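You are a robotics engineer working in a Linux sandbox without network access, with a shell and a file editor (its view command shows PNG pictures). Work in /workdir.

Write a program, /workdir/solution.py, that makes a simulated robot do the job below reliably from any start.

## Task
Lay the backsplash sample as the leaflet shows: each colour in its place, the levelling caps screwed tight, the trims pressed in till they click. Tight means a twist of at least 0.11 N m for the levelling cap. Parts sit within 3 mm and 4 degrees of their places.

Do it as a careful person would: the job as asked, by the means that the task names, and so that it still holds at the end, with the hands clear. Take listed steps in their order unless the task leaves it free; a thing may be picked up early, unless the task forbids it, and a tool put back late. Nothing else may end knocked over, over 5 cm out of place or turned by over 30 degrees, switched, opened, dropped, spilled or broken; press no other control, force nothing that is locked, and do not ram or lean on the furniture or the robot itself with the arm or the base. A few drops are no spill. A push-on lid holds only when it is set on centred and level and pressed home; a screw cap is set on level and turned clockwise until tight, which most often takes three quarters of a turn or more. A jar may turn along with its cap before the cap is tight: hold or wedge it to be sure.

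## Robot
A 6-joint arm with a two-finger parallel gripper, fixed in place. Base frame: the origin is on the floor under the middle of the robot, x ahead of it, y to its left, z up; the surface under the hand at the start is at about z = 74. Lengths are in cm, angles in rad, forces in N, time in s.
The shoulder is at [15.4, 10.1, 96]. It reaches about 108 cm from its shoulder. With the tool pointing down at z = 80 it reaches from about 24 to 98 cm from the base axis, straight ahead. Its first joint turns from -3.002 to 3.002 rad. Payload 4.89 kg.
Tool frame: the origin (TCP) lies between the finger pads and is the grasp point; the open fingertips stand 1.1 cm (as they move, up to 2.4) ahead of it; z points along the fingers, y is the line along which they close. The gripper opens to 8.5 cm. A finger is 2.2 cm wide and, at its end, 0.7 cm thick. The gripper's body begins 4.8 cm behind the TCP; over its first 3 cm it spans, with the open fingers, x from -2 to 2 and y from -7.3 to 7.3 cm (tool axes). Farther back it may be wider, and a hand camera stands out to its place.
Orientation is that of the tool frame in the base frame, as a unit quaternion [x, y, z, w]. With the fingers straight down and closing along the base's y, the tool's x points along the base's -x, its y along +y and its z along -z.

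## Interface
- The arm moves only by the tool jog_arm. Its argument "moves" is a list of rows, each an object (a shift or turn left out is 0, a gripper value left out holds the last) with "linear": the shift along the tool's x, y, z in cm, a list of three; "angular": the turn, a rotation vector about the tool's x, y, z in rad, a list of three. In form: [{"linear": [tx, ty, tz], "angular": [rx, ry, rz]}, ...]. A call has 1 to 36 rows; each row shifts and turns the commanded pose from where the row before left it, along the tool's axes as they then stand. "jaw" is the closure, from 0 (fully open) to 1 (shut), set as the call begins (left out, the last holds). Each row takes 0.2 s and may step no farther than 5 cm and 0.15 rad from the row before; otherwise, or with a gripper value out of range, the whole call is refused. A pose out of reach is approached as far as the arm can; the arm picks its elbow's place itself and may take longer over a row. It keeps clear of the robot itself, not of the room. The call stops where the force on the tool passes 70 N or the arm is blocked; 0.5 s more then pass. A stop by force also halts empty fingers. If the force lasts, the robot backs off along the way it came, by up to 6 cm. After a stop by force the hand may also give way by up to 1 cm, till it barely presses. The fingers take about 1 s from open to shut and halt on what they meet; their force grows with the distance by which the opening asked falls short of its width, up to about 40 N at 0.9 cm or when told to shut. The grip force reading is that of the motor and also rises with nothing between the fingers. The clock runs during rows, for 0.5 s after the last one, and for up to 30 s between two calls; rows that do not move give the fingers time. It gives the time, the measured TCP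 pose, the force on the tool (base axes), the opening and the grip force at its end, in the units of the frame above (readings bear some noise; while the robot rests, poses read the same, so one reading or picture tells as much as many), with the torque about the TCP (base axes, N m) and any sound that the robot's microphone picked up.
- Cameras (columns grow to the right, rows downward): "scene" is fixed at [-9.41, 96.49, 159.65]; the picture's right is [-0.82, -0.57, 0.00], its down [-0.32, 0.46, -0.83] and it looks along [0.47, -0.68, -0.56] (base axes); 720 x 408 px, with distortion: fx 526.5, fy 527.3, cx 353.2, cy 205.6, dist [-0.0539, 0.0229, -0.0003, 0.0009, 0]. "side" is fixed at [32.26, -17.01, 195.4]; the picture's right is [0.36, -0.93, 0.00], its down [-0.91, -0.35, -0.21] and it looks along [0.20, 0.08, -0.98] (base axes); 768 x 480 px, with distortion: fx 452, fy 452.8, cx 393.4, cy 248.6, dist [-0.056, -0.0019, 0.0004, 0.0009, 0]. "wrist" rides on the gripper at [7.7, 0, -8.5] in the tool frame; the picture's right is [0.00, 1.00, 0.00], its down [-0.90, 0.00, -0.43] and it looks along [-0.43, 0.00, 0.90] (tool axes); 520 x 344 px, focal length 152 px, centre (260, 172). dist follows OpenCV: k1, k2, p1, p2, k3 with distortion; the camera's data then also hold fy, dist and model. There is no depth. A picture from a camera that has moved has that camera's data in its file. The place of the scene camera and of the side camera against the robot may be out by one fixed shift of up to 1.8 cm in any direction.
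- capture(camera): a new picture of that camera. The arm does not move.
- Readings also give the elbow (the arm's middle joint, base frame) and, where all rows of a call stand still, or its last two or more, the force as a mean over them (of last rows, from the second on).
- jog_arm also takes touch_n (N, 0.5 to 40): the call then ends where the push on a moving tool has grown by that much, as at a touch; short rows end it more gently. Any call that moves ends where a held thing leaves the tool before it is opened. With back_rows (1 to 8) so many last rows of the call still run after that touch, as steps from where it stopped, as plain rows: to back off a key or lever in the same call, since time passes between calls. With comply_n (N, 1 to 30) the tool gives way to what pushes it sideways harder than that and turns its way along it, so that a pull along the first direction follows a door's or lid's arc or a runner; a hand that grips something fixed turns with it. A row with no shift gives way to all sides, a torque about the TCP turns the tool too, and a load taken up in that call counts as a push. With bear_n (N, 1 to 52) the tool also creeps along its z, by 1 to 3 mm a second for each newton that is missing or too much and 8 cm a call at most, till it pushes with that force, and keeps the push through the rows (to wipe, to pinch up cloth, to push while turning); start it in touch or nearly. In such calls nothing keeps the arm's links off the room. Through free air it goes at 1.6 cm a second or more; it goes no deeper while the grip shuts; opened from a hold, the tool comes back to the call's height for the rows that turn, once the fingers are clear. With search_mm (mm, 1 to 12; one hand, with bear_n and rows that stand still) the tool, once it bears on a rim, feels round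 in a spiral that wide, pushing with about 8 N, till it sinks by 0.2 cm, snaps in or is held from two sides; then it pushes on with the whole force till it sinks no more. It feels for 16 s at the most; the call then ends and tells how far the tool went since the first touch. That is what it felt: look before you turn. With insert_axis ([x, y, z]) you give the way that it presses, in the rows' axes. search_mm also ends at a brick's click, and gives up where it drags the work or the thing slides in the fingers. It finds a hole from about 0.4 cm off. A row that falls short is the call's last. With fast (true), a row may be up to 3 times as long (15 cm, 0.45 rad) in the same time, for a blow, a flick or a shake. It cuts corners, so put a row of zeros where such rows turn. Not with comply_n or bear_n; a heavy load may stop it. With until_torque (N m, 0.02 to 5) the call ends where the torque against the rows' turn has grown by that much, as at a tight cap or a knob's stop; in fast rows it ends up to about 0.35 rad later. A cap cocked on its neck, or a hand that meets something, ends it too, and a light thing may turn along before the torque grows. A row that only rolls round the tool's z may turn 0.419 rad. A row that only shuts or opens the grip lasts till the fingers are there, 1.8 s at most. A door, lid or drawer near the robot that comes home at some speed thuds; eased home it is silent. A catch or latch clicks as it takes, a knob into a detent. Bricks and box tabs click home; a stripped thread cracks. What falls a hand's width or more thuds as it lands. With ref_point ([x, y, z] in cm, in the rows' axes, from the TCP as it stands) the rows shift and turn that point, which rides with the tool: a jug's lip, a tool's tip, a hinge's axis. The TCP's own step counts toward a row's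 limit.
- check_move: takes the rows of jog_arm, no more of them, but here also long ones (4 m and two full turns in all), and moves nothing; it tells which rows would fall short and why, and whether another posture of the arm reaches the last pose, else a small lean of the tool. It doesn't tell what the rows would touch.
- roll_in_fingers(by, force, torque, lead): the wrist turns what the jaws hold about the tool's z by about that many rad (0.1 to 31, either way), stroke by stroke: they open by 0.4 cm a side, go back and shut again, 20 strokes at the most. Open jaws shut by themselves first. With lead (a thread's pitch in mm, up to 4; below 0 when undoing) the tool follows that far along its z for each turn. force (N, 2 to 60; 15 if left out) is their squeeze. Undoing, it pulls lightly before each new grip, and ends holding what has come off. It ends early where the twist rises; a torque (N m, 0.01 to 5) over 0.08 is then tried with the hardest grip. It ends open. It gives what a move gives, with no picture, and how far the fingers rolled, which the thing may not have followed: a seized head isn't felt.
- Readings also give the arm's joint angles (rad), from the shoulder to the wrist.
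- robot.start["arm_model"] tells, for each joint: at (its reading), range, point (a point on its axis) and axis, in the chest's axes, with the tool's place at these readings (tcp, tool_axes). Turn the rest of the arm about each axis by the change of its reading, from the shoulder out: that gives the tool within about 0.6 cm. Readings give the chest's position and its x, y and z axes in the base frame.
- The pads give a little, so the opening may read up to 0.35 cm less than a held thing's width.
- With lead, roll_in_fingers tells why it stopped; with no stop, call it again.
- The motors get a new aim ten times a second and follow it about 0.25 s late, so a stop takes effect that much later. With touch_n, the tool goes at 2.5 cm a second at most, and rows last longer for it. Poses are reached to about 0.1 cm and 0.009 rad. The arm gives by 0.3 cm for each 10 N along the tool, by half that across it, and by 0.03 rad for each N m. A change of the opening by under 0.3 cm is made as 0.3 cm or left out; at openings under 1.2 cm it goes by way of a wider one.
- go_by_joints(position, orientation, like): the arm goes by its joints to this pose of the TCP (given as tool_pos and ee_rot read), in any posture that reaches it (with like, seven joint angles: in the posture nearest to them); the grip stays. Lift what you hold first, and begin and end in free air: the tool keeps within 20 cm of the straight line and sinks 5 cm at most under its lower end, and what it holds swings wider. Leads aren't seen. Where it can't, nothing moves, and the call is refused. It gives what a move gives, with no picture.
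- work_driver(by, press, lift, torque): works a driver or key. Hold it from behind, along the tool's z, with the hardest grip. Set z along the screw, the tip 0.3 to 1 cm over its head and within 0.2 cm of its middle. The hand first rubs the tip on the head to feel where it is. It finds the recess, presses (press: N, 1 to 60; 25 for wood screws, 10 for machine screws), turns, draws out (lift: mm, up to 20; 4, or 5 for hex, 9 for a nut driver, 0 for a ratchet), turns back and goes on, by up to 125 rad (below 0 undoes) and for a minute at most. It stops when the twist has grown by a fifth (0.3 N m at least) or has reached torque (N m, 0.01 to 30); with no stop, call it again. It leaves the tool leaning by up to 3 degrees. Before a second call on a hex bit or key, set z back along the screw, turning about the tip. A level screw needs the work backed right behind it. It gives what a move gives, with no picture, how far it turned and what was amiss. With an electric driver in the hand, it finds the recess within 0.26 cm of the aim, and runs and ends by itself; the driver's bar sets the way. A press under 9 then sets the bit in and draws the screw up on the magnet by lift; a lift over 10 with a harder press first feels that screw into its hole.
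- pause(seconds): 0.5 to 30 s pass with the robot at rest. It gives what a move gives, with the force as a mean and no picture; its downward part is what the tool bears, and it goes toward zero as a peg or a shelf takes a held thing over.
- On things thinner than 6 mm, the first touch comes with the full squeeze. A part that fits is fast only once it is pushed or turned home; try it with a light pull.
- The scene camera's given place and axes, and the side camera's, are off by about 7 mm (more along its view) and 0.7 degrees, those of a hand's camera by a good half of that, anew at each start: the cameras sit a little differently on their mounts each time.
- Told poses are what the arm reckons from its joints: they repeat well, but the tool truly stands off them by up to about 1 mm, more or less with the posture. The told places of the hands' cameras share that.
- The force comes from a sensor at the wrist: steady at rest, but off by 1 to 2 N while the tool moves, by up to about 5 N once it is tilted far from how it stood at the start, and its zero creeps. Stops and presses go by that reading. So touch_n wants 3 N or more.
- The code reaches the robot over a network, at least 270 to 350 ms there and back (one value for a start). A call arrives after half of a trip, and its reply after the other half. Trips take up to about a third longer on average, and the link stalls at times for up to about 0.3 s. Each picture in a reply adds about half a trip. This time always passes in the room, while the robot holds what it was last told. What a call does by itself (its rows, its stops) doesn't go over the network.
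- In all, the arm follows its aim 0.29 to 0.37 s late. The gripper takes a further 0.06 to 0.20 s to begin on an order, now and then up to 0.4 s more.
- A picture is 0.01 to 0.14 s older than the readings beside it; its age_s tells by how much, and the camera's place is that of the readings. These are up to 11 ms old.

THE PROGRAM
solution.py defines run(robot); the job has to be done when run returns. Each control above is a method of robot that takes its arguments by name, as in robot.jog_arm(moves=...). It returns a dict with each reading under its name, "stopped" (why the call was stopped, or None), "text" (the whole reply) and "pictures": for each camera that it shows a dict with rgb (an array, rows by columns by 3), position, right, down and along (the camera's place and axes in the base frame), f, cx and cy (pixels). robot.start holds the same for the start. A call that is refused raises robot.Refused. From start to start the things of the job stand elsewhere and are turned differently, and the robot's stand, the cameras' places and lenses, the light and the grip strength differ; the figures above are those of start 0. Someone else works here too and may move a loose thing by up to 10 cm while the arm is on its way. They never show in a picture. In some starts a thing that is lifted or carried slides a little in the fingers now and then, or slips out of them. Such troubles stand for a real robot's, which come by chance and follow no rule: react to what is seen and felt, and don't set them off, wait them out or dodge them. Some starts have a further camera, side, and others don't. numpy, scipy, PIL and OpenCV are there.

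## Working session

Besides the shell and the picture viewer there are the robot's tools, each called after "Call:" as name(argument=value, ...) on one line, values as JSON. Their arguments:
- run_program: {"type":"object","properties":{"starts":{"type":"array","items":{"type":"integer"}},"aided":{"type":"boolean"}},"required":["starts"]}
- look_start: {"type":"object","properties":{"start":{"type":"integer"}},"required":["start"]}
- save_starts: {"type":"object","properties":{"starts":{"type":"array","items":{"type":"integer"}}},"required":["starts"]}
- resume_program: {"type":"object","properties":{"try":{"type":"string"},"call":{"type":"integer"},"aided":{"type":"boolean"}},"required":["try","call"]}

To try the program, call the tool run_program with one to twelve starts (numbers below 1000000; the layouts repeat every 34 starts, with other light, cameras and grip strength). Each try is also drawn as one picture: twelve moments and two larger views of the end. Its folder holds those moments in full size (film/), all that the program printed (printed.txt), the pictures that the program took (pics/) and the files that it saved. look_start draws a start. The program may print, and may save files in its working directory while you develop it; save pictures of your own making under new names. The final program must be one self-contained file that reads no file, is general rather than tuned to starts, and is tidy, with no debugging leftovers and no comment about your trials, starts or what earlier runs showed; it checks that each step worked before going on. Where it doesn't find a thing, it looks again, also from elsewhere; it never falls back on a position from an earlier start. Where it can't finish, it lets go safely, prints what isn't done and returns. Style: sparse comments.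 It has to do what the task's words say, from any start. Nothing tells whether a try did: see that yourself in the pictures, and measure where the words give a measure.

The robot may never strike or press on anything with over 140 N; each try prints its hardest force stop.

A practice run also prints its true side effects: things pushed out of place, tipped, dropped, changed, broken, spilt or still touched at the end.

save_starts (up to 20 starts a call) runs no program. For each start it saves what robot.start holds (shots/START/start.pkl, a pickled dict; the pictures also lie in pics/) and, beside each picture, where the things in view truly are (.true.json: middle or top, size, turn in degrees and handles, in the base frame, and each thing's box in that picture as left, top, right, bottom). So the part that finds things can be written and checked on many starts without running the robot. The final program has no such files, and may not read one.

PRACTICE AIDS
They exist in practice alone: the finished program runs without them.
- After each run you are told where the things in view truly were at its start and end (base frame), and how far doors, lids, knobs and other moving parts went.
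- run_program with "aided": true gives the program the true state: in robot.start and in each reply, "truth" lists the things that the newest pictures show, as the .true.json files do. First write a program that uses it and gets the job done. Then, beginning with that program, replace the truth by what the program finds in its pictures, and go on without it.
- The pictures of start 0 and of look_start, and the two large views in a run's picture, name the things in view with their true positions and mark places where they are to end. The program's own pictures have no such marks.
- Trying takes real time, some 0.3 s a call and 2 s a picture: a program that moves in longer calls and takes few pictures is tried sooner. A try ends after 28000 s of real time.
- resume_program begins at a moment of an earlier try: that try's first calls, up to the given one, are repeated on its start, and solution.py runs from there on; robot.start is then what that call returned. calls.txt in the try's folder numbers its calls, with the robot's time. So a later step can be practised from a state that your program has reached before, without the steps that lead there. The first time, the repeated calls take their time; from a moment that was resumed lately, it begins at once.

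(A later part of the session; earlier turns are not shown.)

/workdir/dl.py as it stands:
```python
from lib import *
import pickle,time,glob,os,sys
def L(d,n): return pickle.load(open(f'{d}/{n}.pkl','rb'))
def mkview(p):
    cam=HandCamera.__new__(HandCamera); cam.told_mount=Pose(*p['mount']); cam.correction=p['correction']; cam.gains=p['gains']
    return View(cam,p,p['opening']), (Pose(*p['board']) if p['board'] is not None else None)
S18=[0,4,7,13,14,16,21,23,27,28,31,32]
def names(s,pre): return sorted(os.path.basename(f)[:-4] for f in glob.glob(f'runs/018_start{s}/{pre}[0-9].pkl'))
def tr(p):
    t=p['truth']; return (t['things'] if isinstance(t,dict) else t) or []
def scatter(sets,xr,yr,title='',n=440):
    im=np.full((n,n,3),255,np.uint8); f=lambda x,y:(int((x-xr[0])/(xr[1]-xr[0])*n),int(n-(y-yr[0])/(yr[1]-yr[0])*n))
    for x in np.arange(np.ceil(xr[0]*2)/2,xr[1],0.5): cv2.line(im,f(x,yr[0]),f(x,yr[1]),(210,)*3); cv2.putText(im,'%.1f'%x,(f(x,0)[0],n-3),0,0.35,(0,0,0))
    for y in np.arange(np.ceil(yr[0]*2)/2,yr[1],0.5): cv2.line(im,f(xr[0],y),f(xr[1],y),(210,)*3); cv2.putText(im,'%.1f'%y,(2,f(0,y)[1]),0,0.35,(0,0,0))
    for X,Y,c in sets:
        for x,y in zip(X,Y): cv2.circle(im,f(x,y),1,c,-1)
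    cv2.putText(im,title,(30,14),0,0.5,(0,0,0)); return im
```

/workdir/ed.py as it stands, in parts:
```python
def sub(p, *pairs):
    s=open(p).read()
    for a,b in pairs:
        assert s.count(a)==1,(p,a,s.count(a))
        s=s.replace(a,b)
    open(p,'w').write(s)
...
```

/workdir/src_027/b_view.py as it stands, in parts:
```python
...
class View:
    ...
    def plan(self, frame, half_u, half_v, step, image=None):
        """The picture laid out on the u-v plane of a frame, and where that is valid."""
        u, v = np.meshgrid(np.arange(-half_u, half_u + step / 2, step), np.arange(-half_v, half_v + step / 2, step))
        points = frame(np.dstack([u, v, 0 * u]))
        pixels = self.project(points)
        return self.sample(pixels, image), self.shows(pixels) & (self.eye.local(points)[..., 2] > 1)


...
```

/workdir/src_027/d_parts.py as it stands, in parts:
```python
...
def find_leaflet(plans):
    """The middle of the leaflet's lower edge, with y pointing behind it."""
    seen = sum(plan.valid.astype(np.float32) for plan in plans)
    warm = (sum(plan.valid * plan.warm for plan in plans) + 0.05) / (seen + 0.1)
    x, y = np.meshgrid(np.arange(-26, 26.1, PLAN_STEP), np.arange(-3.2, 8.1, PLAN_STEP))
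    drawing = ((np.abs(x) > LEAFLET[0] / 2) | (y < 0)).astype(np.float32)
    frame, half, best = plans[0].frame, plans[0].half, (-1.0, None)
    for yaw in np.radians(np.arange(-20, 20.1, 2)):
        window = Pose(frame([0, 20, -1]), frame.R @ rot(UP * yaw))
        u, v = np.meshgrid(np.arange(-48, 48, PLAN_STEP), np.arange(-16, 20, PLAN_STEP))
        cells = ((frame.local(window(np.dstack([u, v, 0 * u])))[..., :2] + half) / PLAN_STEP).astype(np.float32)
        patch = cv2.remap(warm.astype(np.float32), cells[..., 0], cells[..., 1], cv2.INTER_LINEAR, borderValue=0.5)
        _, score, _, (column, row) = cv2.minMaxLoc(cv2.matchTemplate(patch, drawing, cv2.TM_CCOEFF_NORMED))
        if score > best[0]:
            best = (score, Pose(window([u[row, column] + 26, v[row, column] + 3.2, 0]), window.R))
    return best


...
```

```bash
cd /workdir && sed -n 1,125p src/f_hand.py; cat dev.py; cat drops.py; cat k15.py; cat build.sh; cat sum.py
```

```text
# ---------------------------------------------------------------- looking, taking, carrying

class Worker:
    """Finds, takes and carries parts. held is the part in the fingers, with its pose in the tool frame."""

    def __init__(self, robot):
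        self.arm = Arm(robot)
        self.room = self.portrait = self.held = None
        self.random = np.random.default_rng(0)

    @property
    def board(self):
        return self.room.board

    @property
    def facing(self):
        """The yaw at which the hand looks at the board from the counter side."""
        return self.board.yaw + np.pi / 2

    # Moving

    def move(self, *poses, **options):
        stopped = self.arm.move(*poses, **options)
        dropped = "left the tool" in (stopped or "")
        if self.held and (dropped or self.arm.opening < 0.8):
            raise Failed(f"the {self.held.name} left the fingers")
        if dropped:
            stopped = self.arm.move(poses[-1], **options)
        if stopped and "touch_n" not in options:
            raise Failed("a move was " + stopped)
        return bool(stopped)

    def touch(self, pose, force, step=0.15):
        """Goes towards a pose until something is met. Tells whether that happened."""
        return self.move(pose, step=step, touch_n=force)

    def rise(self, height, step=1.0):
        self.move(self.arm.goal.shifted(height * UP), step=step, settle=0)

    def load(self, pose):
        """Points on the underside of the held part, with the tool at a pose."""
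        return self.held.moved(pose @ self.held.pose).grid() if self.held else np.zeros((0, 3))

    def aloft(self, pose):
        """The pose, raised until fingers and load pass over everything on the table."""
        lowest = np.vstack([hand_balls(pose, self.arm.opening)[0][:FINGER_POINTS], self.load(pose)])[:, 2].min()
        tallest = max(part.body()[:, 2].max() for part in self.room.spacers + self.room.laid + self.room.loose)
        return pose.shifted(UP * max(0.0, tallest + 1.0 - lowest))

    def from_leaflet(self, pose):
        centres, radii = hand_balls(pose, self.arm.opening)
        return np.r_[self.room.from_leaflet(centres) - radii, self.room.from_leaflet(self.load(pose))].min()

    def go(self, target):
        """Travels over the things on the table and round the leaflet."""
        start, end = self.aloft(self.arm.goal), self.aloft(target)
        needed = min(2.5, self.from_leaflet(start) - 0.2, self.from_leaflet(end) - 0.2)
        best = (-np.inf, None)
        for front in (99, 12, 6, 0, -6):
            route = [start, *(pose.shifted(-self.board.R[:, 1] * max(0, self.board.local(pose.p)[1] - front))
                              for pose in (start, end)), end]
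            gap = min(self.from_leaflet(pose) for pose in self.arm.waypoints(route, 3, 0.2)[1:])
            best = max(best, (gap, route), key=lambda item: item[0])
            if gap >= needed:
                break
        self.move(*best[1], target)

    # Looking

    def viewpoint(self, point, height, yaws):
        """A pose from which the hand camera sees the point well."""
        out = azimuth(point)
        for back in (0, 2, 4, 7, 10, 14, 18, 24, 30):
            for yaw in list(yaws) * (back < 7) + [out]:
                pose = Pose(at_height(point - back * heading(out), self.room.table_z + height),
                            leaning(yaw, min(0.4, max(0, back - 4) / 30), out))
                if reachable(pose) and self.room.clearance(pose, MAX_OPENING) > 1.5:
                    return pose
        return Pose(at_height(self.board([0, -5, 0]), self.room.table_z + 30), upright(azimuth(self.board.p)))

    def look_at(self, point, height, yaws):
        if self.arm.opening < 6.4:
            self.arm.grip(7.0)
        self.go(self.viewpoint(point, height, yaws))
        return self.arm.look()

    def find_board(self):
        """Finds the board from above and calibrates the hand camera on its edges. Returns the views taken."""
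        arm = self.arm
        for angle, distance in ((0.2, 55), (-0.6, 55), (1.0, 55), (-0.2, 42), (0.6, 68), (-1.2, 55), (1.6, 55)):
            self.move(Pose(at_height(arm.goal.p, TABLE_Z + 40), arm.goal.R),
                      Pose(at_height(PIVOT + distance * heading(angle), TABLE_Z + 40), upright(angle)))
            view = arm.look()
            score, board = spot_board(view, TABLE_Z + BOARD_H)
            if score < 0.55:
                continue
            balance_white(view, board)
            views = []
            for u, v, z, turn, lean in ((0, 0, 22, 0, 0), (0, -3, 16, 0, -0.4), (6, 0, 20, -1.57, 0),
                                        (8, 0, 9, -1.57, 0), (-8, 0, 9, 1.57, 0), (-6, 0, 20, 1.57, 0)):
                yaw = board.yaw + np.pi / 2 + turn
                self.move(Pose(board([u, v, z]), leaning(yaw, lean, yaw)))
                views.append(arm.look())
                if len(views) == 1:
                    score, board = spot_board(views[0], TABLE_Z + BOARD_H, board)
                    if score < 0.55:
                        break
            else:
                board, agree = fit_board(views, board, calibrate=True)
                if agree > 0.65:
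                    self.room, self.portrait = Room(board), portrait(views[0], board)
                    return views
                arm.camera.correction = np.zeros(6)
        raise Failed("the board was not found")

    def track_board(self):
        """The board lies loose, so its place is measured again after every contact. Returns the view."""
        room, parts = self.room, self.room.laid + self.room.loose
        for height, v, turn in ((17, 3, 0), (22, -4, 0), (22, 0, 1.57)):
            view = self.look_at(self.board([0, v, 0]), height, [self.facing + turn])
            score, board = follow_board(view, self.board, self.portrait)
            if score > 0.45:
                break


# ======== dev hooks
import pickle as _pk, time as _time
_LOG = open('log.txt', 'w')
_STATE = {'n': 0, 'calls': 0, 'job': None}
def dbg(*a):
    print(*a, file=_LOG); _LOG.flush()
def _r(x, k=2): return np.round(x, k).tolist()
_read = Arm.read
def _read2(self, reply):
    _read(self, reply)
    import inspect
    names = [f.function for f in inspect.stack(0)[1:8] if f.function not in ('run', '<module>', 'move', 'wait', 'shift', '_call', 'attempt')]
    snd = {k: reply[k] for k in reply if 'sound' in k or 'heard' in k}
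    dbg('  c%d t%.0f' % (_STATE['calls'], reply['time']), '<'.join(names[:2]), 'p', _r(self.pose.p), 'y%.3f' % tool_yaw(self.pose), 'F', _r(self.force, 1), 'T', _r(self.torque), 'op %.2f/%.0f' % (self.opening, reply['finger_force']), (self.stopped or '')[:60], snd or '')
    _STATE['calls'] += 1
Arm.read = _read2
_look = Arm.look
def _look2(self, name=None):
    d = self.robot.capture(camera='wrist'); pic = dict(d['pictures']['wrist'])
    job = _STATE['job']; board = job.room.board if job and job.room else None
    pic.update(opening=self.opening, truth=d.get('truth'), correction=self.camera.correction.copy(), gains=self.camera.gains.copy(), mount=(self.camera.told_mount.p, self.camera.told_mount.R), board=None if board is None else (board.p, board.R))
    if job and job.held: pic['held'] = (job.held.kind, job.held.colour, job.held.size, job.held.pose.p, job.held.pose.R)
    import inspect
    pic['who'] = [f.function for f in inspect.stack(0)[1:5]]
    _pk.dump(pic, open('%s.pkl' % (name or 'p%d' % _STATE['n']), 'wb'))
    dbg('  c%d PIC' % _STATE['calls'], name or 'p%d' % _STATE['n'], '<'.join(pic['who'][:2])); _STATE['calls'] += 1
    _STATE['n'] += 1; _STATE['truth'] = d.get('truth')
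    return View(self.camera, d['pictures']['wrist'], self.opening)
Arm.look = _look2
def truth(arm, cam='side'):
    _STATE['calls'] += 1
    t = arm.robot.capture(camera=cam).get('truth')
    return t['things'] if isinstance(t, dict) else t
def near_truth(arm, name, p, cam='side'):
    T = [t for t in truth(arm, cam) if name in t['name']]
    t = min(T, key=lambda t: flat(np.array(t['centre'])[:2] - np.array(p)[:2]))
    return t
def _things():
    t = _STATE.get('truth'); return (t['things'] if isinstance(t, dict) else t) or []
def _pp(p): return (p.kind, p.size, p.pose.p, p.pose.R, p.colour)
def dbg_stray(job, part, found, filled, point, views):
    T = [t for t in _things() if part.kind in t['name']]; note = ''
    if T:
        t = min(T, key=lambda t: np.linalg.norm(t['centre'] - found.centre))
        note = 'err %s yaw %.0f tilt %.0f/%s' % (_r(found.centre - t['centre'], 1), np.degrees(wrap(found.pose.yaw - np.radians(t['yaw'] + 90 * (part.kind == 'short')), np.pi)), np.degrees(np.arccos(np.clip(found.pose.R[2, 2], -1, 1))), t.get('tilt', 0))
    dbg('STRAY', part.name, 'p%d' % (_STATE['n'] - 1), 'at', _r(job.board.local(found.centre), 1), 'fill %.2f' % filled, note)
    _pk.dump(dict(part=_pp(part), found=_pp(found), point=point, known=job.room.lookalikes(part), laid=[_pp(q) for q in job.room.laid], views=[v.name for v in views]), open('s%d.pkl' % (_STATE['n'] - 1), 'wb'))
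_look3 = Arm.look
def _look4(self):
    v = _look3(self); v.name = 'p%d' % (_STATE['n'] - 1); return v
Arm.look = _look4
def dbg_end(job):
    job.track_board()
    view = job.look_at(job.board([0, 3, 0]), 20, [job.facing])
    for t in _things():
        q = job.board.local(t['centre'])
        col = colour_of(view, Part('tile', TILE, level_pose(np.array(t['centre']) - 0.5 * UP, job.board.yaw))) if 'tile' in t['name'] else ''
        if abs(q[0]) < 20 and abs(q[1]) < 12: dbg('FINAL', col + t['name'].replace(' ', '_'), *_r(q), round(np.degrees(wrap(np.radians(t['yaw']) - job.board.yaw, np.pi)), 1), t.get('tilt', 0))
_DROP = dict(tile=0.25, cap=0.5, long=0.7, short=0.4); _RNG = {}
_bring = Job.bring
def _bring2(self, rest, height):
    r = _RNG.setdefault('r', np.random.default_rng(int(abs(self.robot_seed) * 1000) + 1))
    k = self.held.kind; n = _RNG.get(k, 0)
    if r.random() < _DROP[k] and n < {'tile': 3, 'cap': 3}.get(k, 1):
        _RNG[k] = n + 1
        away = self.arm.goal.p - rest.p; away[2] = 0; d = r.choice([0, r.uniform(0, 12), r.uniform(8, 22)])
        p = rest.p + away / flat(away) * min(d, flat(away)) + np.r_[r.normal(0, 1, 2), 0]
        if self.board.local(p)[1] > 6: p = p - self.board.R[:, 1] * (self.board.local(p)[1] - 6)
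        rest = _bring(self, Pose(p, rest.R @ rot(UP * r.normal(0, 0.02 + 0.03 * d))), height + 3.5)
        g = self.arm.goal; tilt = np.r_[r.normal(0, [0.2, {'cap': 0.45, 'tile': 0.1}.get(k, 0.02)]), 0]
        if k == 'cap': tilt[1] = min(abs(tilt[1]) * 2, 1.0) * -1
        self.move(self.aloft(Pose(g.p - 3 * UP, g.R @ rot(tilt))), settle=0)
        self.arm.grip(self.arm.opening + 2.5); self.arm.move(self.arm.goal.shifted(3 * UP)); self.arm.grip(0)
        raise Failed('forced drop')
    return _bring(self, rest, height)
Job.bring = _bring2
_init = Job.__init__
def _init2(self, robot): _init(self, robot); self.robot_seed = float(np.asarray(robot.start['pictures']['wrist']['rgb']).mean())
Job.__init__ = _init2
from dl import *
from multiprocessing import Pool
def survey(d):
    P=[]
    for k in range(40):
        p=L(d,'p%d'%k)
        if 'track_board' in p['who']: break
        P.append(p)
    q=p; V=[]
    for p in P[-14:]:
        p['correction']=q['correction']; p['gains']=q['gains']; V.append(mkview(p)[0])
    return V,mkview(q)[1]
def one(d):
    V,b=survey(d); plans=[Plan(v,b) for v in V]; o=d[5:]; res=[]
    for mode in (0,1):
        if mode:
            for pl in plans: pl.warm=np.maximum(pl.warm,pl.maps['long'])
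        sc,leaf=find_leaflet(plans); res.append(leaf)
        o+=' %.2f %s %.0f'%(sc,np.round(b.local(leaf.p)[:2],1).tolist(),np.degrees(wrap(leaf.yaw-b.yaw)))
    fr=level_pose(res[1].p,b.yaw); best=max(V,key=lambda v:v.plan(fr,26,5,0.5)[1].sum()-0.01*flat(v.eye.p-fr.p))
    im=np.clip(best.plan(fr,28,7,0.2)[0]*130,0,255).astype(np.uint8)[...,::-1].copy()
    for leaf,c in zip(res,((0,0,255),(0,255,0))):
        q=((fr.local(leaf([[-21,0,0],[21,0,0]]))[:,:2]+[28,7])/0.2).astype(int); cv2.line(im,tuple(q[0].tolist()),tuple(q[1].tolist()),c)
    cv2.putText(im,d.split('start')[1],(2,12),0,0.4,(255,0,0))
    return o,im
if __name__=='__main__':
    ds=[d for d in sorted(glob.glob('runs/%s'%sys.argv[1])) if not d.endswith('026_start25')]
    with Pool(2) as P: R=P.map(one,ds)
    print(' | '.join(r[0][9:] for r in R)); ims=[r[1] for r in R]; ims+=[ims[0]*0]*(-len(ims)%4)
    cv2.imwrite('v/s.png',np.vstack([np.hstack(ims[i:i+4]) for i in range(0,len(ims),4)]))
#!/bin/bash
cd /workdir; cat src/[a-y]_*.py > lib.py; cat lib.py "$@" > solution.py
import sys,glob,re,os
def final(rows):
    want={}
    for row,cols in ((0,("white","amber","teal")),(1,("teal","white","amber")),(-1,("amber","teal","white"))):
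        for c,col in zip((-1,0,1),cols): want[c,row]=col
    worst=0; wy=0; n=0; bad=[]
    C=[[float(x) for x in w[2:4]] for w in rows if 'cap' in w[1]]
    du,dv=[sum(c[i] for c in C)/4 for i in (0,1)] if len(C)==4 else (0,0)
    for w in rows:
        name=w[1]; u,v,z,yaw,tilt=[float(x) for x in w[2:7]]; u-=du; v-=dv
        if 'tile' in name:
            c,r=round(u/10.4),round(v/5.4); n+=1
            e=max(abs(u-c*10.4),abs(v-r*5.4)); worst=max(worst,e); wy=max(wy,abs(yaw))
            if want.get((c,r),'?') not in name or abs(z-0.5)>0.12 or e>0.25: bad.append(' '.join(w[1:]))
        elif 'cap' in name:
            n+=1
            if abs(z-2.35)>0.13 or abs(abs(u)-5.2)>0.2 or abs(abs(v)-2.7)>0.2: bad.append(' '.join(w[1:]))
        elif 'trim' in name:
            n+=1
            if abs(z-0.77)>0.1: bad.append(' '.join(w[1:]))
    return 'FIN n%d e%.2f y%.1f %s'%(n,worst,wy,bad or '')
for d in sorted(glob.glob('runs/%s_start*'%sys.argv[1]),key=lambda d:int(d.split('start')[1])):
    o=[]; c=''; fin=[]; seat=None
    for l in open(d+'/log.txt'):
        w=l.split()
        if l.startswith('  c'): c=w[0]; continue
        nums=[float(x) for x in re.findall(r'-?\d+\.?\d*',l)]
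        if w[0]!='seat' and seat:
            if seat[1]>0: o.append('seat-%s*%d'%(seat[0],seat[1]+1))
            seat=None
        if w[0] in('PROBLEM','LOST','END','NOTE','STRAY'): o.append(('\n ' if w[0]=='PROBLEM' else '')+c+' '+l.strip().replace('; the commanded pose is now the measured one','').replace('a move was stopped: ','')[:110])
        elif w[0]=='board' and 'None' in l: o.append('NOLEAFLET')
        elif w[0]=='hold' and (abs(nums[0])>0.4 or abs(nums[2])>0.3 or abs(nums[4])>0.05 or nums[6]<0.5): o.append(c+' '+l.strip())
        elif w[0]=='searched': o.append('srch%.2f'%nums[0])
        elif w[0]=='seat': seat=(w[1],int(w[2]))
        elif w[0]=='track' and (max(abs(nums[0]),abs(nums[1]))>0.12 or abs(nums[2])>0.3 or nums[3]<0.6 or 0<nums[4]<0.6): o.append(c+' '+l.strip())
        elif w[0]=='top' and abs(nums[2]-1.04)>0.1: o.append(c+' '+l.strip())
        elif l.startswith('cap top') and abs(nums[0]-3.73)>0.1: o.append(c+' '+l.strip())
        elif w[0]=='roll' and 'None' not in l and 'torque asked' not in l: o.append(c+' '+l.strip()[:80])
        elif w[0]=='tile' and (nums[2]>0 or abs(nums[6])>2): o.append(c+' '+l.strip())
        elif w[0]=='pushed' and abs(nums[4])>0.2: o.append(c+' '+l.strip())
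        elif w[0]=='press': o.append('P'+'/'.join(w[1:]).replace('True','T').replace('False','F'))
        elif w[0]=='slid': o.append('s'+w[1])
        elif w[0]=='rolled': o.append('R'+w[1])
        elif w[0]=='fetch': o.append('f-'+w[1]+('S' if 'True' in l else ''))
        elif w[0]=='FINAL': fin.append(w)
    print('##',d.split('_')[1],' '.join(o),final(fin) if fin else '', '|',open(d+'/printed.txt').read().strip()[-300:])
```

```bash
cd /workdir; ls runs | tail -30
```

```text
023_start2
023_start21
023_start9
024_start2
024_start21
024_start25
024_start28
024_start30
024_start9
025_start2
026_start2
026_start21
026_start25
026_start28
026_start30
026_start5
026_start6
026_start9
027_start10
027_start12
027_start13
027_start17
027_start19
027_start20
027_start22
027_start24
027_start26
027_start29
027_start3
027_start8
```

```bash
cd /workdir && ./build.sh dev.py && time python3 k15.py '02[267]_*'
```

```text
0 0.87 [-1.1, 22.0] 2 0.87 [-1.1, 22.0] 2 | 1 0.88 [3.3, 24.1] 2 0.88 [3.3, 24.1] 2 | 33 0.79 [-1.2, 24.8] 2 0.85 [-0.7, 24.4] 2 | 2 0.79 [0.7, 23.2] -2 0.88 [1.9, 23.1] -2 | 21 0.76 [-1.6, 25.2] 0 0.86 [-1.6, 25.2] 0 | 28 0.88 [0.5, 22.4] 2 0.88 [0.5, 22.4] 2 | 30 0.82 [-1.1, 24.0] 2 0.82 [-1.1, 24.0] 2 | 5 0.88 [-0.3, 24.0] 2 0.89 [-0.3, 24.0] 2 | 6 0.87 [-1.2, 24.8] 2 0.87 [-0.8, 24.8] 2 | 9 0.82 [4.3, 23.0] -2 0.82 [3.1, 23.1] -2 | 10 0.85 [-1.5, 23.1] 2 0.88 [-1.1, 23.2] 2 | 12 0.88 [-0.8, 22.4] 0 0.88 [-0.8, 22.4] 0 | 13 0.76 [-10.2, 18.8] 2 0.83 [-10.6, 18.8] 2 | 17 0.87 [0.7, 24.0] -2 0.87 [0.7, 24.0] -2 | 19 0.76 [0.1, 24.4] 2 0.84 [1.3, 24.4] 2 | 20 0.76 [-10.3, 18.6] -8 0.87 [-9.8, 19.9] -2 | 22 0.88 [4.4, 25.0] 2 0.89 [4.4, 25.0] 2 | 24 0.84 [-3.2, 23.2] 0 0.88 [-3.2, 23.2] 0 | 26 0.82 [-3.1, 18.5] -2 0.87 [-3.1, 18.1] -2 | 29 0.90 [-2.3, 22.7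] 2 0.90 [-2.3, 22.7] 2 | 3 0.87 [0.9, 24.4] 2 0.87 [0.5, 24.4] 2 | 8 0.88 [-0.8, 24.8] 2 0.88 [-0.8, 24.8] 2
real	0m4.838s
user	0m6.219s
sys	0m0.689s
```

View /workdir/v/s.png

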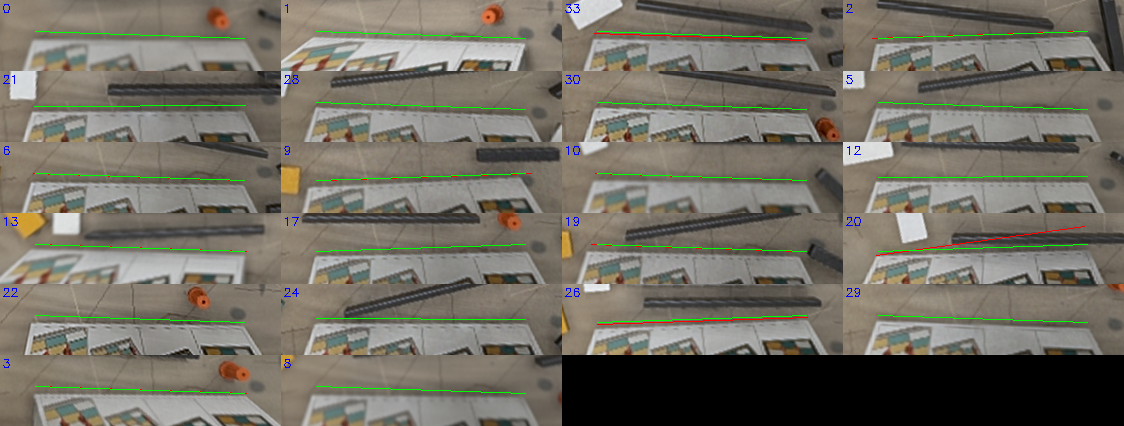

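```bash
cd /workdir && cat ed.py && python3 - <<'E'
from ed import *
sub('src/d_parts.py',("    warm = (sum(plan.valid * plan.warm for plan in plans) + 0.05) / (seen + 0.1)","    table = (sum(plan.valid * np.maximum(plan.warm, plan.maps[\"long\"]) for plan in plans) + 0.05) / (seen + 0.1)"),
 ("cv2.remap(warm.astype(np.float32), cells[..., 0], cells[..., 1], cv2.INTER_LINEAR, borderValue=0.5)","cv2.remap(table.astype(np.float32), cells[..., 0], cells[..., 1], cv2.INTER_LINEAR, borderValue=0.5)"))
E
python3 sum.py 027
```

```text
def sub(p, *pairs):
    s=open(p).read()
    for a,b in pairs:
        assert s.count(a)==1,(p,a,s.count(a))
        s=s.replace(a,b)
    open(p,'w').write(s)
def between(p,a,b,new):
    s=open(p).read(); i=s.index(a); j=s.index(b,i) if b else len(s); open(p,'w').write(s[:i]+new+s[j:])
## start3 
 c62 PROBLEM lay_rows the white tile left the fingers c63 LOST tile [36.4, -17.6, 3.9] c75 STRAY white tile p24 at [36.2, -17.9, -1.1] fill 0.97 err [-0.1, 0.0, 0.3] yaw 1 tilt 9/0 s0.1 P2.13/T/31.9/2.03 s0.22 P2.16/T/17.3/2.03 s0.06 P2.16/T/16.6/2.03 c511 END 1489.5 FIN n16 e0.16 y0.2 ['long_trim -0.07 8.83 0.88 0.2 0', 'short_trim -16.38 -0.05 0.88 0.2 0', 'short_trim 16.29 0.04 0.88 0.2 0'] | 
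## start8 f-amber s-0.01 P2.16/T/31.5/2.04 s0.11 P2.15/T/16.1/2.05 s0.24 P2.14/T/17.1/2.02 c502 END 1507.6 FIN n16 e0.12 y0.0  | 
## start10 s0.17 P2.16/T/31.1/2.03 s0.19 P2.16/T/16.5/2.05 f-short R-1 s0.05 P2.03/F/55.2/2.04 R-1 R-1 s0.09 P2.15/T/16.7/2.06 c575 END 1625.3 FIN n16 e0.12 y0.4  | 
## start12 
 c160 PROBLEM lay_rows the amber tile left the fingers c161 LOST tile [-10.8, 9.1, 6.2] c173 STRAY amber tile p38 at [-19.1, 9.7, 0.2] fill 0.98 err [0.1, -0.0, -0.1] yaw -0 tilt 22/21 f-amberS f-amber 
 c430 PROBLEM fit_trim the long trim left the fingers c431 LOST long [-0.7, 10.1, 8.7] c443 STRAY long trim p74 at [0.4, 13.3, -0.9] fill 0.96 err [-0.0, -0.1, 0.3] yaw 0 tilt 26/90 f-long R-1 s0.02 P1.99/F/58.0/1.98 R-1 R-1 s0.02 P2.1/T/30.3/2.0 R-1 s0.03 P1.97/F/50.3/2.0 R-1 R-1 s0.5 seat-short*6 P2.12/T/14.6/2.0 
 c707 PROBLEM fit_trim the short trim left the fingers c708 LOST short [28.6, 18.5, 8.6] c720 STRAY short trim p94 at [29.7, 24.2, -1.4] fill 0.94 err [0.2, -0.1, -0.2] yaw 1 tilt 2/90 R-1 seat-short*4 s-0.03 seat-short*6 P2.13/T/17.4/2.02 c813 END 2222.1 FIN n16 e0.10 y0.1  | 
## start13 
 c118 PROBLEM lay_rows the white tile left the fingers c119 LOST tile [14.8, 1.9, 6.4] c131 STRAY white tile p32 at [21.8, 0.3, -0.1] fill 0.99 err [-0.1, -0.0, 0.3] yaw 1 tilt 20/15 f-whiteS c152 STRAY white tile p37 at [27.0, -0.1, -1.1] fill 0.99 err [-0.2, 0.0, 0.3] yaw -1 tilt 1/0 
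 c160 PROBLEM lay_rows the white tile left the fingers c161 LOST tile [15.8, 2.6, 6.1] c173 STRAY white tile p43 at [21.4, 0.9, 0.1] fill 0.98 err [-0.2, -0.0, 0.3] yaw -0 tilt 19/16 f-whiteS c194 STRAY white tile p48 at [27.0, -0.1, -1.1] fill 0.99 err [-0.2, 0.0, 0.4] yaw -0 tilt 3/0 f-amber s0.27 P2.14/T/31.1/2.02 R-1 s0.12 P2.13/T/15.1/2.03 f-short R1 s0.23 P2.16/T/17.8/2.04 c622 END 1800.3 FIN n16 e0.14 y0.2  | 
## start17 
 c62 PROBLEM lay_rows the white tile left the fingers c63 LOST tile [8.7, -4.0, 6.1] c75 STRAY white tile p24 at [13.4, -5.8, 0.8] fill 0.91 err [-0.1, -0.0, 0.2] yaw 0 tilt 3/0 f-whiteS 
 c96 PROBLEM lay_rows the white tile left the fingers c97 LOST tile [12.4, -5.5, 6.2] c109 STRAY white tile p31 at [19.2, -7.1, 0.4] fill 0.98 err [-0.2, -0.0, 0.1] yaw 0 tilt 22/19 f-whiteS f-teal f-white s0.05 P2.15/T/31.5/2.04 R1 s0.17 P2.02/F/52.6/2.04 R1 R1 s0.11 P2.15/T/16.1/2.04 s0.06 P2.17/T/16.8/2.03 c650 END 1801.0 FIN n16 e0.11 y0.0 ['long_trim -0.03 8.92 0.89 -0.0 0', 'short_trim 16.37 0.01 0.89 -0.0 0', 'short_trim -16.33 0.12 0.89 -0.0 0'] | 
## start19 
 c85 PROBLEM lay_rows the teal tile left the fingers c86 LOST tile [10.6, -0.0, 5.9] c98 STRAY teal tile p27 at [10.6, -0.5, 0.9] fill 0.99 err [0.2, -0.0, 0.1] yaw -0 tilt 6/5 f-tealS c119 STRAY teal tile p32 at [9.0, -18.0, -1.5] fill 0.98 err [0.1, -0.1, 0.1] yaw 0 tilt 2/0 f-teal 
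 c261 PROBLEM lay_rows the teal tile left the fingers c262 LOST tile [-28.4, -6.7, 6.2] c274 STRAY teal tile p55 at [-33.2, -7.2, -1.4] fill 0.96 err [0.2, 0.0, 0.1] yaw 0 tilt 2/0 f-amber 
 c333 PROBLEM lay_rows the white tile left the fingers c334 LOST tile [-7.8, 0.1, 6.3] c346 STRAY white tile p68 at [-13.5, 3.9, 1.7] fill 0.98 err [-0.0, -0.1, 0.2] yaw -1 tilt 3/0 f-whiteS s0.12 P2.18/T/24.2/2.06 R-1 s0.12 P2.04/F/56.9/2.04 R-1 R-1 s0.16 P2.16/T/15.2/2.05 c633 track [0.01, -0.03] 0.32 0.85 0.82 R-1 s0.17 P2.15/T/16.9/2.06 c693 END 1921.3 FIN n16 e0.14 y0.2  | 
## start20 f-amber c417 STRAY long trim p76 at [1.1, 17.5, -0.7] fill 0.93 err [0.1, -0.1, -0.0] yaw -0 tilt 4/0 c425 STRAY long trim p80 at [1.1, 17.7, -0.4] fill 0.57 err [0.2, 0.0, 0.3] yaw -0 tilt 3/0 f-longS c440 STRAY long trim p84 at [-1.3, 14.9, -0.5] fill 0.91 err [0.3, -0.1, 0.2] yaw -1 tilt 3/0 f-longS s0.11 P2.15/T/29.3/2.04 R-1 s0.1 P2.17/T/15.7/2.04 R-1 s0.2 P2.16/T/15.6/2.05 c594 END 1688.0 FIN n16 e0.10 y0.1 ['long_trim -0.07 8.81 0.9 0.1 0', 'short_trim 16.28 -0.01 0.9 0.1 0', 'short_trim -16.39 -0.06 0.9 0.1 0'] | 
## start22 seat-tile*2 seat-tile*2 c204 pushed (1, 1) 1 1.28 0.56 True c272 STRAY teal tile p54 at [-33.8, -26.6, -1.5] fill 0.94 err [-0.0, 0.2, 0.0] yaw -0 tilt 3/0 f-amber c323 track [-0.04, 0.01] -0.34 0.89 0.69 c344 track [0.0, 0.0] -0.12 0.94 0.58 c356 pushed (1, -1) 1 1.14 0.78 True c377 pushed (1, -1) 1 0.66 0.75 True srch-0.04 s0.08 P2.18/T/21.2/2.06 R-1 s-0.04 P2.03/F/51.7/2.03 R-1 R-1 seat-short*4 s-0.25 P2.14/T/15.2/2.04 seat-short*4 s-0.11 seat-short*6 
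 c692 PROBLEM fit_trim the short trim does not go down into its groove c701 track [-0.01, -0.07] 0.37 0.96 0.82 c709 STRAY short trim p94 at [24.0, 0.2, -0.6] fill 0.75 err [0.2, 0.0, 0.2] yaw -0 tilt 4/0 seat-short*4 s-0.19 P2.14/T/17.3/2.05 c766 END 2056.1 FIN n16 e0.22 y1.3  | 
## start24 
 c81 PROBLEM lay_rows the teal tile is not between the fingers c94 STRAY teal tile p27 at [26.4, -12.4, -1.5] fill 0.98 err [0.1, -0.0, -0.0] yaw -1 tilt 1/0 s0.11 P2.1/T/31.3/2.03 R1 s0.24 P2.11/T/17.8/2.01 R-1 s-0.04 P2.0/F/56.2/1.99 R-1 R-1 s0.08 P2.11/T/18.0/1.98 c610 END 1697.0 FIN n16 e0.18 y0.1  | 
## start26 
 c158 PROBLEM lay_rows the amber tile is not between the fingers c171 STRAY amber tile p38 at [-32.9, 6.6, -1.4] fill 0.98 err [0.1, 0.1, 0.1] yaw -1 tilt 2/0 s0.1 P2.18/T/31.6/2.07 R-1 s0.73 seat-short*5 
 c486 PROBLEM fit_trim the trim is not in its groove c499 STRAY short trim p75 at [-16.4, -0.5, 1.1] fill 0.75 err [0.0, 0.2, 0.0] yaw -0 tilt 8/2 f-shortS s0.15 P2.19/T/17.5/2.09 s0.64 seat-short*6 
 c582 PROBLEM fit_trim the short trim does not go down into its groove c599 STRAY short trim p84 at [24.2, -0.5, -0.6] fill 0.76 err [0.0, -0.2, 0.2] yaw 1 tilt 3/0 s0.53 seat-short*6 
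 c643 PROBLEM fit_trim the trim is not in its groove c656 STRAY short trim p90 at [16.8, -0.3, 1.1] fill 0.83 err [0.4, -0.2, 0.0] yaw -2 tilt 32/2 f-shortS s0.19 P2.19/T/17.4/2.06 c714 END 1951.5 FIN n16 e0.15 y0.1  | 
## start29 seat-tile*2 
 c86 PROBLEM lay_rows the teal tile is not between the fingers c99 STRAY teal tile p27 at [15.5, -22.2, -1.5] fill 0.99 err [0.1, -0.0, -0.0] yaw 1 tilt 2/0 f-cap s0.2 P2.14/T/31.6/2.01 R-1 s0.68 seat-short*6 P2.26/F/54.2/2.27 
 c520 PROBLEM fit_trim the short trim does not go down c533 STRAY short trim p78 at [-16.4, -0.5, 1.0] fill 0.74 err [0.1, 0.1, -0.0] yaw 1 tilt 5/178 f-shortS s0.72 seat-short*6 P2.28/F/54.2/2.28 
 c600 PROBLEM fit_trim the short trim does not go down c613 STRAY short trim p85 at [-16.5, -0.4, 0.9] fill 0.75 err [0.1, 0.1, -0.1] yaw 1 tilt 11/178 f-shortS s-0.05 P2.0/F/54.4/2.01 R-1 R-1 s0.01 P2.13/T/14.7/2.04 R1 s0.2 P2.12/T/16.5/2.02 c780 END 2064.7 FIN n16 e0.11 y0.1  | 
```

```bash
cd /workdir && for s in 29 26 22; do echo "== $s"; grep -n -B4 -A6 '^slid' runs/027_start$s/log.txt | cut -c1-170 | sed -n '12,34p'; done; grep -h '^slid' runs/027_*/log.txt | tr '\n' ' '
```

```text
== 29
--
647-  c481 t1442 touch<sink p [61.97, 16.38, 79.8] y0.006 F [-0.7, 0.6, 0.1] T [0.0, 0.03, 0.02] op 1.39/31 stopped in row 10: the force on the tool changed by as much  
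648-seat short 0 0.02 F [-0.4, 0.3, 1.4] spot [-3.1, 2.4] Tz 0.0
649-  c482 t1444 seat_trim<fit_trim p [61.98, 16.37, 79.88] y0.006 F [0.7, 2.7, -2.4] T [0.03, 0.03, 0.16] op 1.39/31  
650-  c483 t1446 touch<seat_trim p [62.15, 16.4, 79.82] y0.004 F [-0.3, 1.3, -0.9] T [-0.01, -0.06, 0.07] op 1.39/30 stopped in row 5: the force on the tool changed by as
651:slid 0.68 [0.0, 1.0, 0.4]
652-  c484 t1447 touch<seat_trim p [61.96, 16.34, 79.97] y0.006 F [2.2, 0.3, 2.4] T [0.0, 0.18, 0.03] op 1.39/31  
653-  c485 t1449 touch<sink p [61.93, 16.35, 79.87] y0.008 F [0.0, 1.3, -0.5] T [-0.04, 0.02, 0.08] op 1.39/30 stopped in row 4: the force on the tool changed by as much 
654-  c486 t1451 seat<seat_trim p [61.93, 16.35, 79.9] y0.004 F [-1.0, 0.9, 6.6] T [-0.06, 0.25, 0.16] op 1.39/31  
655-seat short 0 0.38 F [-0.7, 0.6, 7.9] spot [-4.1, -0.3] Tz 13.6
656-  c487 t1452 rise<seat p [61.92, 16.34, 80.06] y-0.002 F [0.0, 0.3, -1.4] T [-0.01, 0.0, 0.02] op 1.39/31  
657-  c488 t1454 seat<seat_trim p [61.96, 16.35, 80.23] y-0.002 F [-0.4, 0.2, -1.4] T [-0.03, -0.07, 0.02] op 1.39/31  
--
741-  c561 t1606 seat<seat_trim p [61.88, 16.48, 79.7] y0.004 F [0.7, 0.5, 1.7] T [-0.05, 0.14, 0.01] op 1.39/30  
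742-seat short 0 0.0 F [0.8, 0.4, 2.7] spot [-8.3, -1.3] Tz -1.0
743-  c562 t1608 seat_trim<fit_trim p [61.85, 16.47, 79.69] y0.006 F [-1.1, 0.3, 4.4] T [-0.03, 0.46, 0.02] op 1.39/31  
744-  c563 t1609 touch<seat_trim p [61.98, 16.45, 79.68] y0.006 F [-0.4, 0.3, -0.6] T [-0.06, -0.18, 0.01] op 1.39/30 stopped in row 4: the force on the tool changed by a
745:slid 0.72 [-0.2, 0.2, 0.4]
746-  c564 t1611 touch<seat_trim p [61.93, 16.45, 79.69] y0.006 F [-0.4, 0.3, -1.5] T [-0.08, -0.03, 0.01] op 1.39/31 stopped in row 3: the force on the tool changed by a
747-  c565 t1612 touch<sink p [61.95, 16.45, 79.68] y0.006 F [-0.8, 0.5, 1.7] T [-0.1, 0.21, -0.01] op 1.39/31 stopped in row 4: the force on the tool changed by as much 
748-  c566 t1615 seat<seat_trim p [61.96, 16.45, 79.67] y0.006 F [-1.9, 0.5, 6.7] T [-0.12, -0.02, 0.01] op 1.39/31  
749-seat short 0 0.22 F [-1.7, 0.4, 7.7] spot [-0.2, -1.4] Tz -1.3
750-  c567 t1616 rise<seat p [61.97, 16.46, 79.83] y0.006 F [-0.3, 0.6, -1.4] T [-0.1, -0.06, 0.01] op 1.39/31  
== 26
--
627-  c460 t1407 touch<sink p [32.17, 55.22, 79.66] y0.787 F [0.5, -0.1, 0.2] T [0.09, 0.06, -0.03] op 1.40/40 stopped in row 11: the force on the tool changed by as much
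628-seat short 0 0.01 F [0.3, -0.1, 0.5] spot [-0.3, 2.6] Tz -3.0
629-  c461 t1409 seat_trim<fit_trim p [32.16, 55.25, 79.72] y0.789 F [0.6, -0.1, -0.6] T [0.03, 0.1, -0.01] op 1.40/40  
630-  c462 t1411 touch<seat_trim p [32.33, 55.39, 79.63] y0.787 F [-0.1, 0.7, -0.3] T [0.07, 0.04, -0.02] op 1.40/39 stopped in row 5: the force on the tool changed by as
631:slid 0.73 [-0.3, 1.0, 0.0]
632-  c463 t1413 touch<seat_trim p [32.21, 55.21, 79.79] y0.786 F [0.4, 0.9, 2.9] T [-0.06, 0.2, 0.0] op 1.40/40  
633-  c464 t1414 touch<sink p [32.18, 55.22, 79.69] y0.789 F [-1.6, 2.4, 0.2] T [0.0, 0.26, -0.03] op 1.40/40 stopped in row 4: the force on the tool changed by as much a
634-  c465 t1417 seat<seat_trim p [32.17, 55.24, 79.65] y0.789 F [0.2, 1.0, 4.4] T [-0.13, 0.31, 0.01] op 1.40/40  
635-seat short 0 0.25 F [0.9, 0.9, 4.7] spot [-8.4, 0.7] Tz 0.4
636-  c466 t1418 rise<seat p [32.18, 55.15, 79.9] y0.790 F [0.1, 0.3, -1.2] T [0.04, 0.18, 0.05] op 1.40/40  
637-  c467 t1419 seat<seat_trim p [32.26, 55.29, 79.99] y0.781 F [0.5, -0.1, -1.4] T [0.03, 0.1, -0.01] op 1.40/40  
--
705-  c526 t1549 touch<sink p [32.14, 55.29, 79.7] y0.786 F [1.2, 0.2, 0.2] T [0.05, 0.07, 0.0] op 1.40/40 stopped in row 10: the force on the tool changed by as much  
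706-seat short 0 -0.04 F [0.6, -0.1, 1.0] spot [1.2, -1.6] Tz -0.0
707-  c527 t1550 seat_trim<fit_trim p [32.13, 55.28, 79.79] y0.786 F [0.3, -0.4, -0.8] T [0.06, 0.03, -0.02] op 1.40/40  
708-  c528 t1554 touch<seat_trim p [32.66, 55.85, 79.71] y0.786 F [-0.6, -1.5, -0.7] T [-0.01, 0.0, 0.01] op 1.40/39 stopped in row 13: the force on the tool changed by a
709:slid 0.15 [-1.3, -1.3, 0.1]
710-  c529 t1556 touch<seat_trim p [32.57, 55.74, 79.77] y0.786 F [2.5, -0.5, -1.6] T [-0.08, 0.13, -0.08] op 1.40/40  
711-  c530 t1557 touch<sink p [32.57, 55.74, 79.59] y0.786 F [0.9, -0.2, 0.4] T [0.03, 0.07, -0.01] op 1.40/40 stopped in row 4: the force on the tool changed by as much 
712-seat short 0 0.09 F [0.1, -0.1, 1.2] spot [1.4, -2.2] Tz -1.0
713-  c531 t1559 grip<let_go p [32.57, 55.74, 79.59] y0.786 F [0.7, -0.5, 0.4] T [0.09, 0.11, 0.0] op 2.51/0  
714-  c532 t1561 rise<let_go p [32.56, 55.7, 82.05] y0.786 F [0.8, 0.4, -0.3] T [-0.05, 0.12, -0.02] op 2.51/0  
== 22
--
757-  c547 t1607 seat<seat_trim p [61.98, 26.56, 79.9] y-0.004 F [-0.6, -3.2, 5.7] T [-0.04, -0.01, -0.12] op 1.41/34  
758-seat short 0 0.1 F [-0.8, -3.0, 7.5] spot [0.5, 0.3] Tz -15.4
759-  c548 t1609 seat_trim<fit_trim p [61.93, 26.56, 79.96] y-0.000 F [-0.3, -2.0, -0.9] T [0.07, -0.06, -0.08] op 1.41/34  
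760-  c549 t1612 touch<seat_trim p [62.88, 26.6, 79.97] y-0.000 F [0.2, -1.5, -1.1] T [0.04, -0.17, -0.07] op 1.41/33 stopped in row 14: the force on the tool changed by 
761:slid -0.04 [0.2, -1.3, 0.7]
762-  c550 t1614 touch<seat_trim p [62.65, 26.6, 79.91] y0.006 F [0.4, -2.2, -1.2] T [0.07, -0.05, 0.07] op 1.41/34  
763-  c551 t1616 touch<sink p [62.66, 26.5, 79.77] y0.002 F [0.3, -1.1, -0.3] T [0.05, 0.01, -0.03] op 1.41/34 stopped in row 4: the force on the tool changed by as much 
764-  c552 t1618 seat<seat_trim p [62.66, 26.51, 79.56] y0.002 F [1.7, -3.4, 0.9] T [-0.01, -0.09, -0.05] op 1.41/34  
765-seat short 0 -0.0 F [1.7, -3.2, 2.7] spot [0.5, 2.2] Tz -8.3
766-  c553 t1620 grip<let_go p [62.66, 26.49, 79.55] y0.002 F [-0.3, -0.4, -0.4] T [0.08, -0.04, 0.03] op 2.53/0  
767-  c554 t1622 rise<let_go p [62.6, 26.56, 81.93] y0.002 F [0.0, -0.3, -0.6] T [0.06, -0.01, 0.0] op 2.53/0  
--
843-  c623 t1764 seat<seat_trim p [61.54, 26.57, 79.95] y0.004 F [-2.4, -0.8, 8.3] T [0.01, 0.29, 0.0] op 1.41/34  
844-seat short 3 0.18 F [-2.3, -0.6, 9.6] spot [-3.1, -0.2] Tz -2.1
845-  c624 t1765 seat_trim<fit_trim p [61.54, 26.57, 80.01] y0.004 F [-0.1, -0.4, -1.4] T [0.07, -0.01, 0.02] op 1.41/34  
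846-  c625 t1770 touch<seat_trim p [62.78, 26.56, 79.94] y0.004 F [-1.5, -0.3, -1.3] T [0.04, -0.11, 0.0] op 1.41/34 stopped in row 18: the force on the tool changed by a
847:slid -0.25 [-1.1, -0.1, 0.1]
848-  c626 t1772 touch<seat_trim p [62.62, 26.5, 79.89] y0.004 F [0.9, -2.7, 0.2] T [-0.03, -0.02, 0.04] op 1.41/34  
849-  c627 t1773 touch<sink p [62.55, 26.48, 79.6] y-0.000 F [0.2, -0.6, -0.6] T [0.03, 0.02, 0.03] op 1.41/34 stopped in row 5: the force on the tool changed by as much 
850-seat short 0 0.07 F [0.6, -0.4, 0.8] spot [-5.7, 0.3] Tz 1.1
851-  c628 t1775 grip<let_go p [62.61, 26.54, 79.61] y0.000 F [-0.6, -0.5, -0.3] T [0.08, -0.1, 0.01] op 2.53/0  
852-  c629 t1777 rise<let_go p [62.56, 26.51, 82.13] y-0.000 F [-0.2, -0.2, -0.8] T [0.05, -0.04, 0.0] op 2.53/0  
slid 0.17 [-0.3, 0.8, 1.0] slid 0.19 [0.1, 0.4, -0.7] slid 0.05 [-1.0, -0.4, 0.3] slid 0.09 [-2.5, -1.1, 0.9] slid 0.02 [0.5, 1.0, -0.3] slid 0.02 [-0.1, 0.1, -0.2] slid 0.03 [-0.9, 0.1, 0.6] slid 0.5 [0.0, 0.7, 0.4] slid -0.03 [-0.9, 0.3, 0.5] slid 0.27 [-0.2, 0.6, -0.5] slid 0.12 [-1.7, -0.9, -0.5] slid 0.23 [-1.3, 0.6, 0.1] slid 0.05 [0.4, 0.4, -0.6] slid 0.17 [-0.8, -1.0, -1.0] slid 0.11 [-3.2, 0.1, 0.9] slid 0.06 [-2.4, -0.5, 1.5] slid 0.12 [-0.1, 0.3, -0.5] slid 0.12 [-1.3, 0.0, -0.1] slid 0.16 [-1.9, 0.7, -0.2] slid 0.17 [-1.3, -0.7, 0.4] slid 0.11 [0.4, 0.1, -0.9] slid 0.1 [-0.8, -0.8, 0.6] slid 0.2 [-0.4, -0.8, 0.3] slid 0.08 [0.3, -0.2, -0.2] slid -0.04 [0.2, -1.3, 0.7] slid -0.25 [-1.1, -0.1, 0.1] slid -0.11 [-0.6, 0.3, 0.1] slid -0.19 [-0.4, -0.3, 0.8] slid 0.11 [0.1, 1.5, -0.7] slid 0.24 [-1.7, 0.3, 0.0] slid -0.04 [-0.6, -0.4, 0.3] slid 0.08 [-2.1, -0.3, 1.0] slid 0.1 [-0.5, 0.5, 0.0] slid 0.73 [-0.3, 1.0, 0.0] slid 0.15 [-1.3, -1.3, 0.1] slid 0.64 [1.9, -0.3, 0.1] slid 0.53 [1.2, 0.5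, 0.4] slid 0.19 [-1.1, -2.0, 0.0] slid 0.2 [-0.8, -2.9, -0.1] slid 0.68 [0.0, 1.0, 0.4] slid 0.72 [-0.2, 0.2, 0.4] slid -0.05 [-1.4, 0.0, -0.2] slid 0.01 [-1.0, 0.1, 0.5] slid 0.2 [-1.2, 0.0, 0.3] slid 0.1 [-0.5, 0.0, -0.4] slid 0.22 [-1.2, -0.3, -1.1] slid 0.06 [-2.1, -1.4, -0.2] slid -0.01 [-0.3, 1.0, -0.6] slid 0.11 [-1.3, -1.5, 0.3] slid 0.24 [0.6, 2.0, -0.9] 
```

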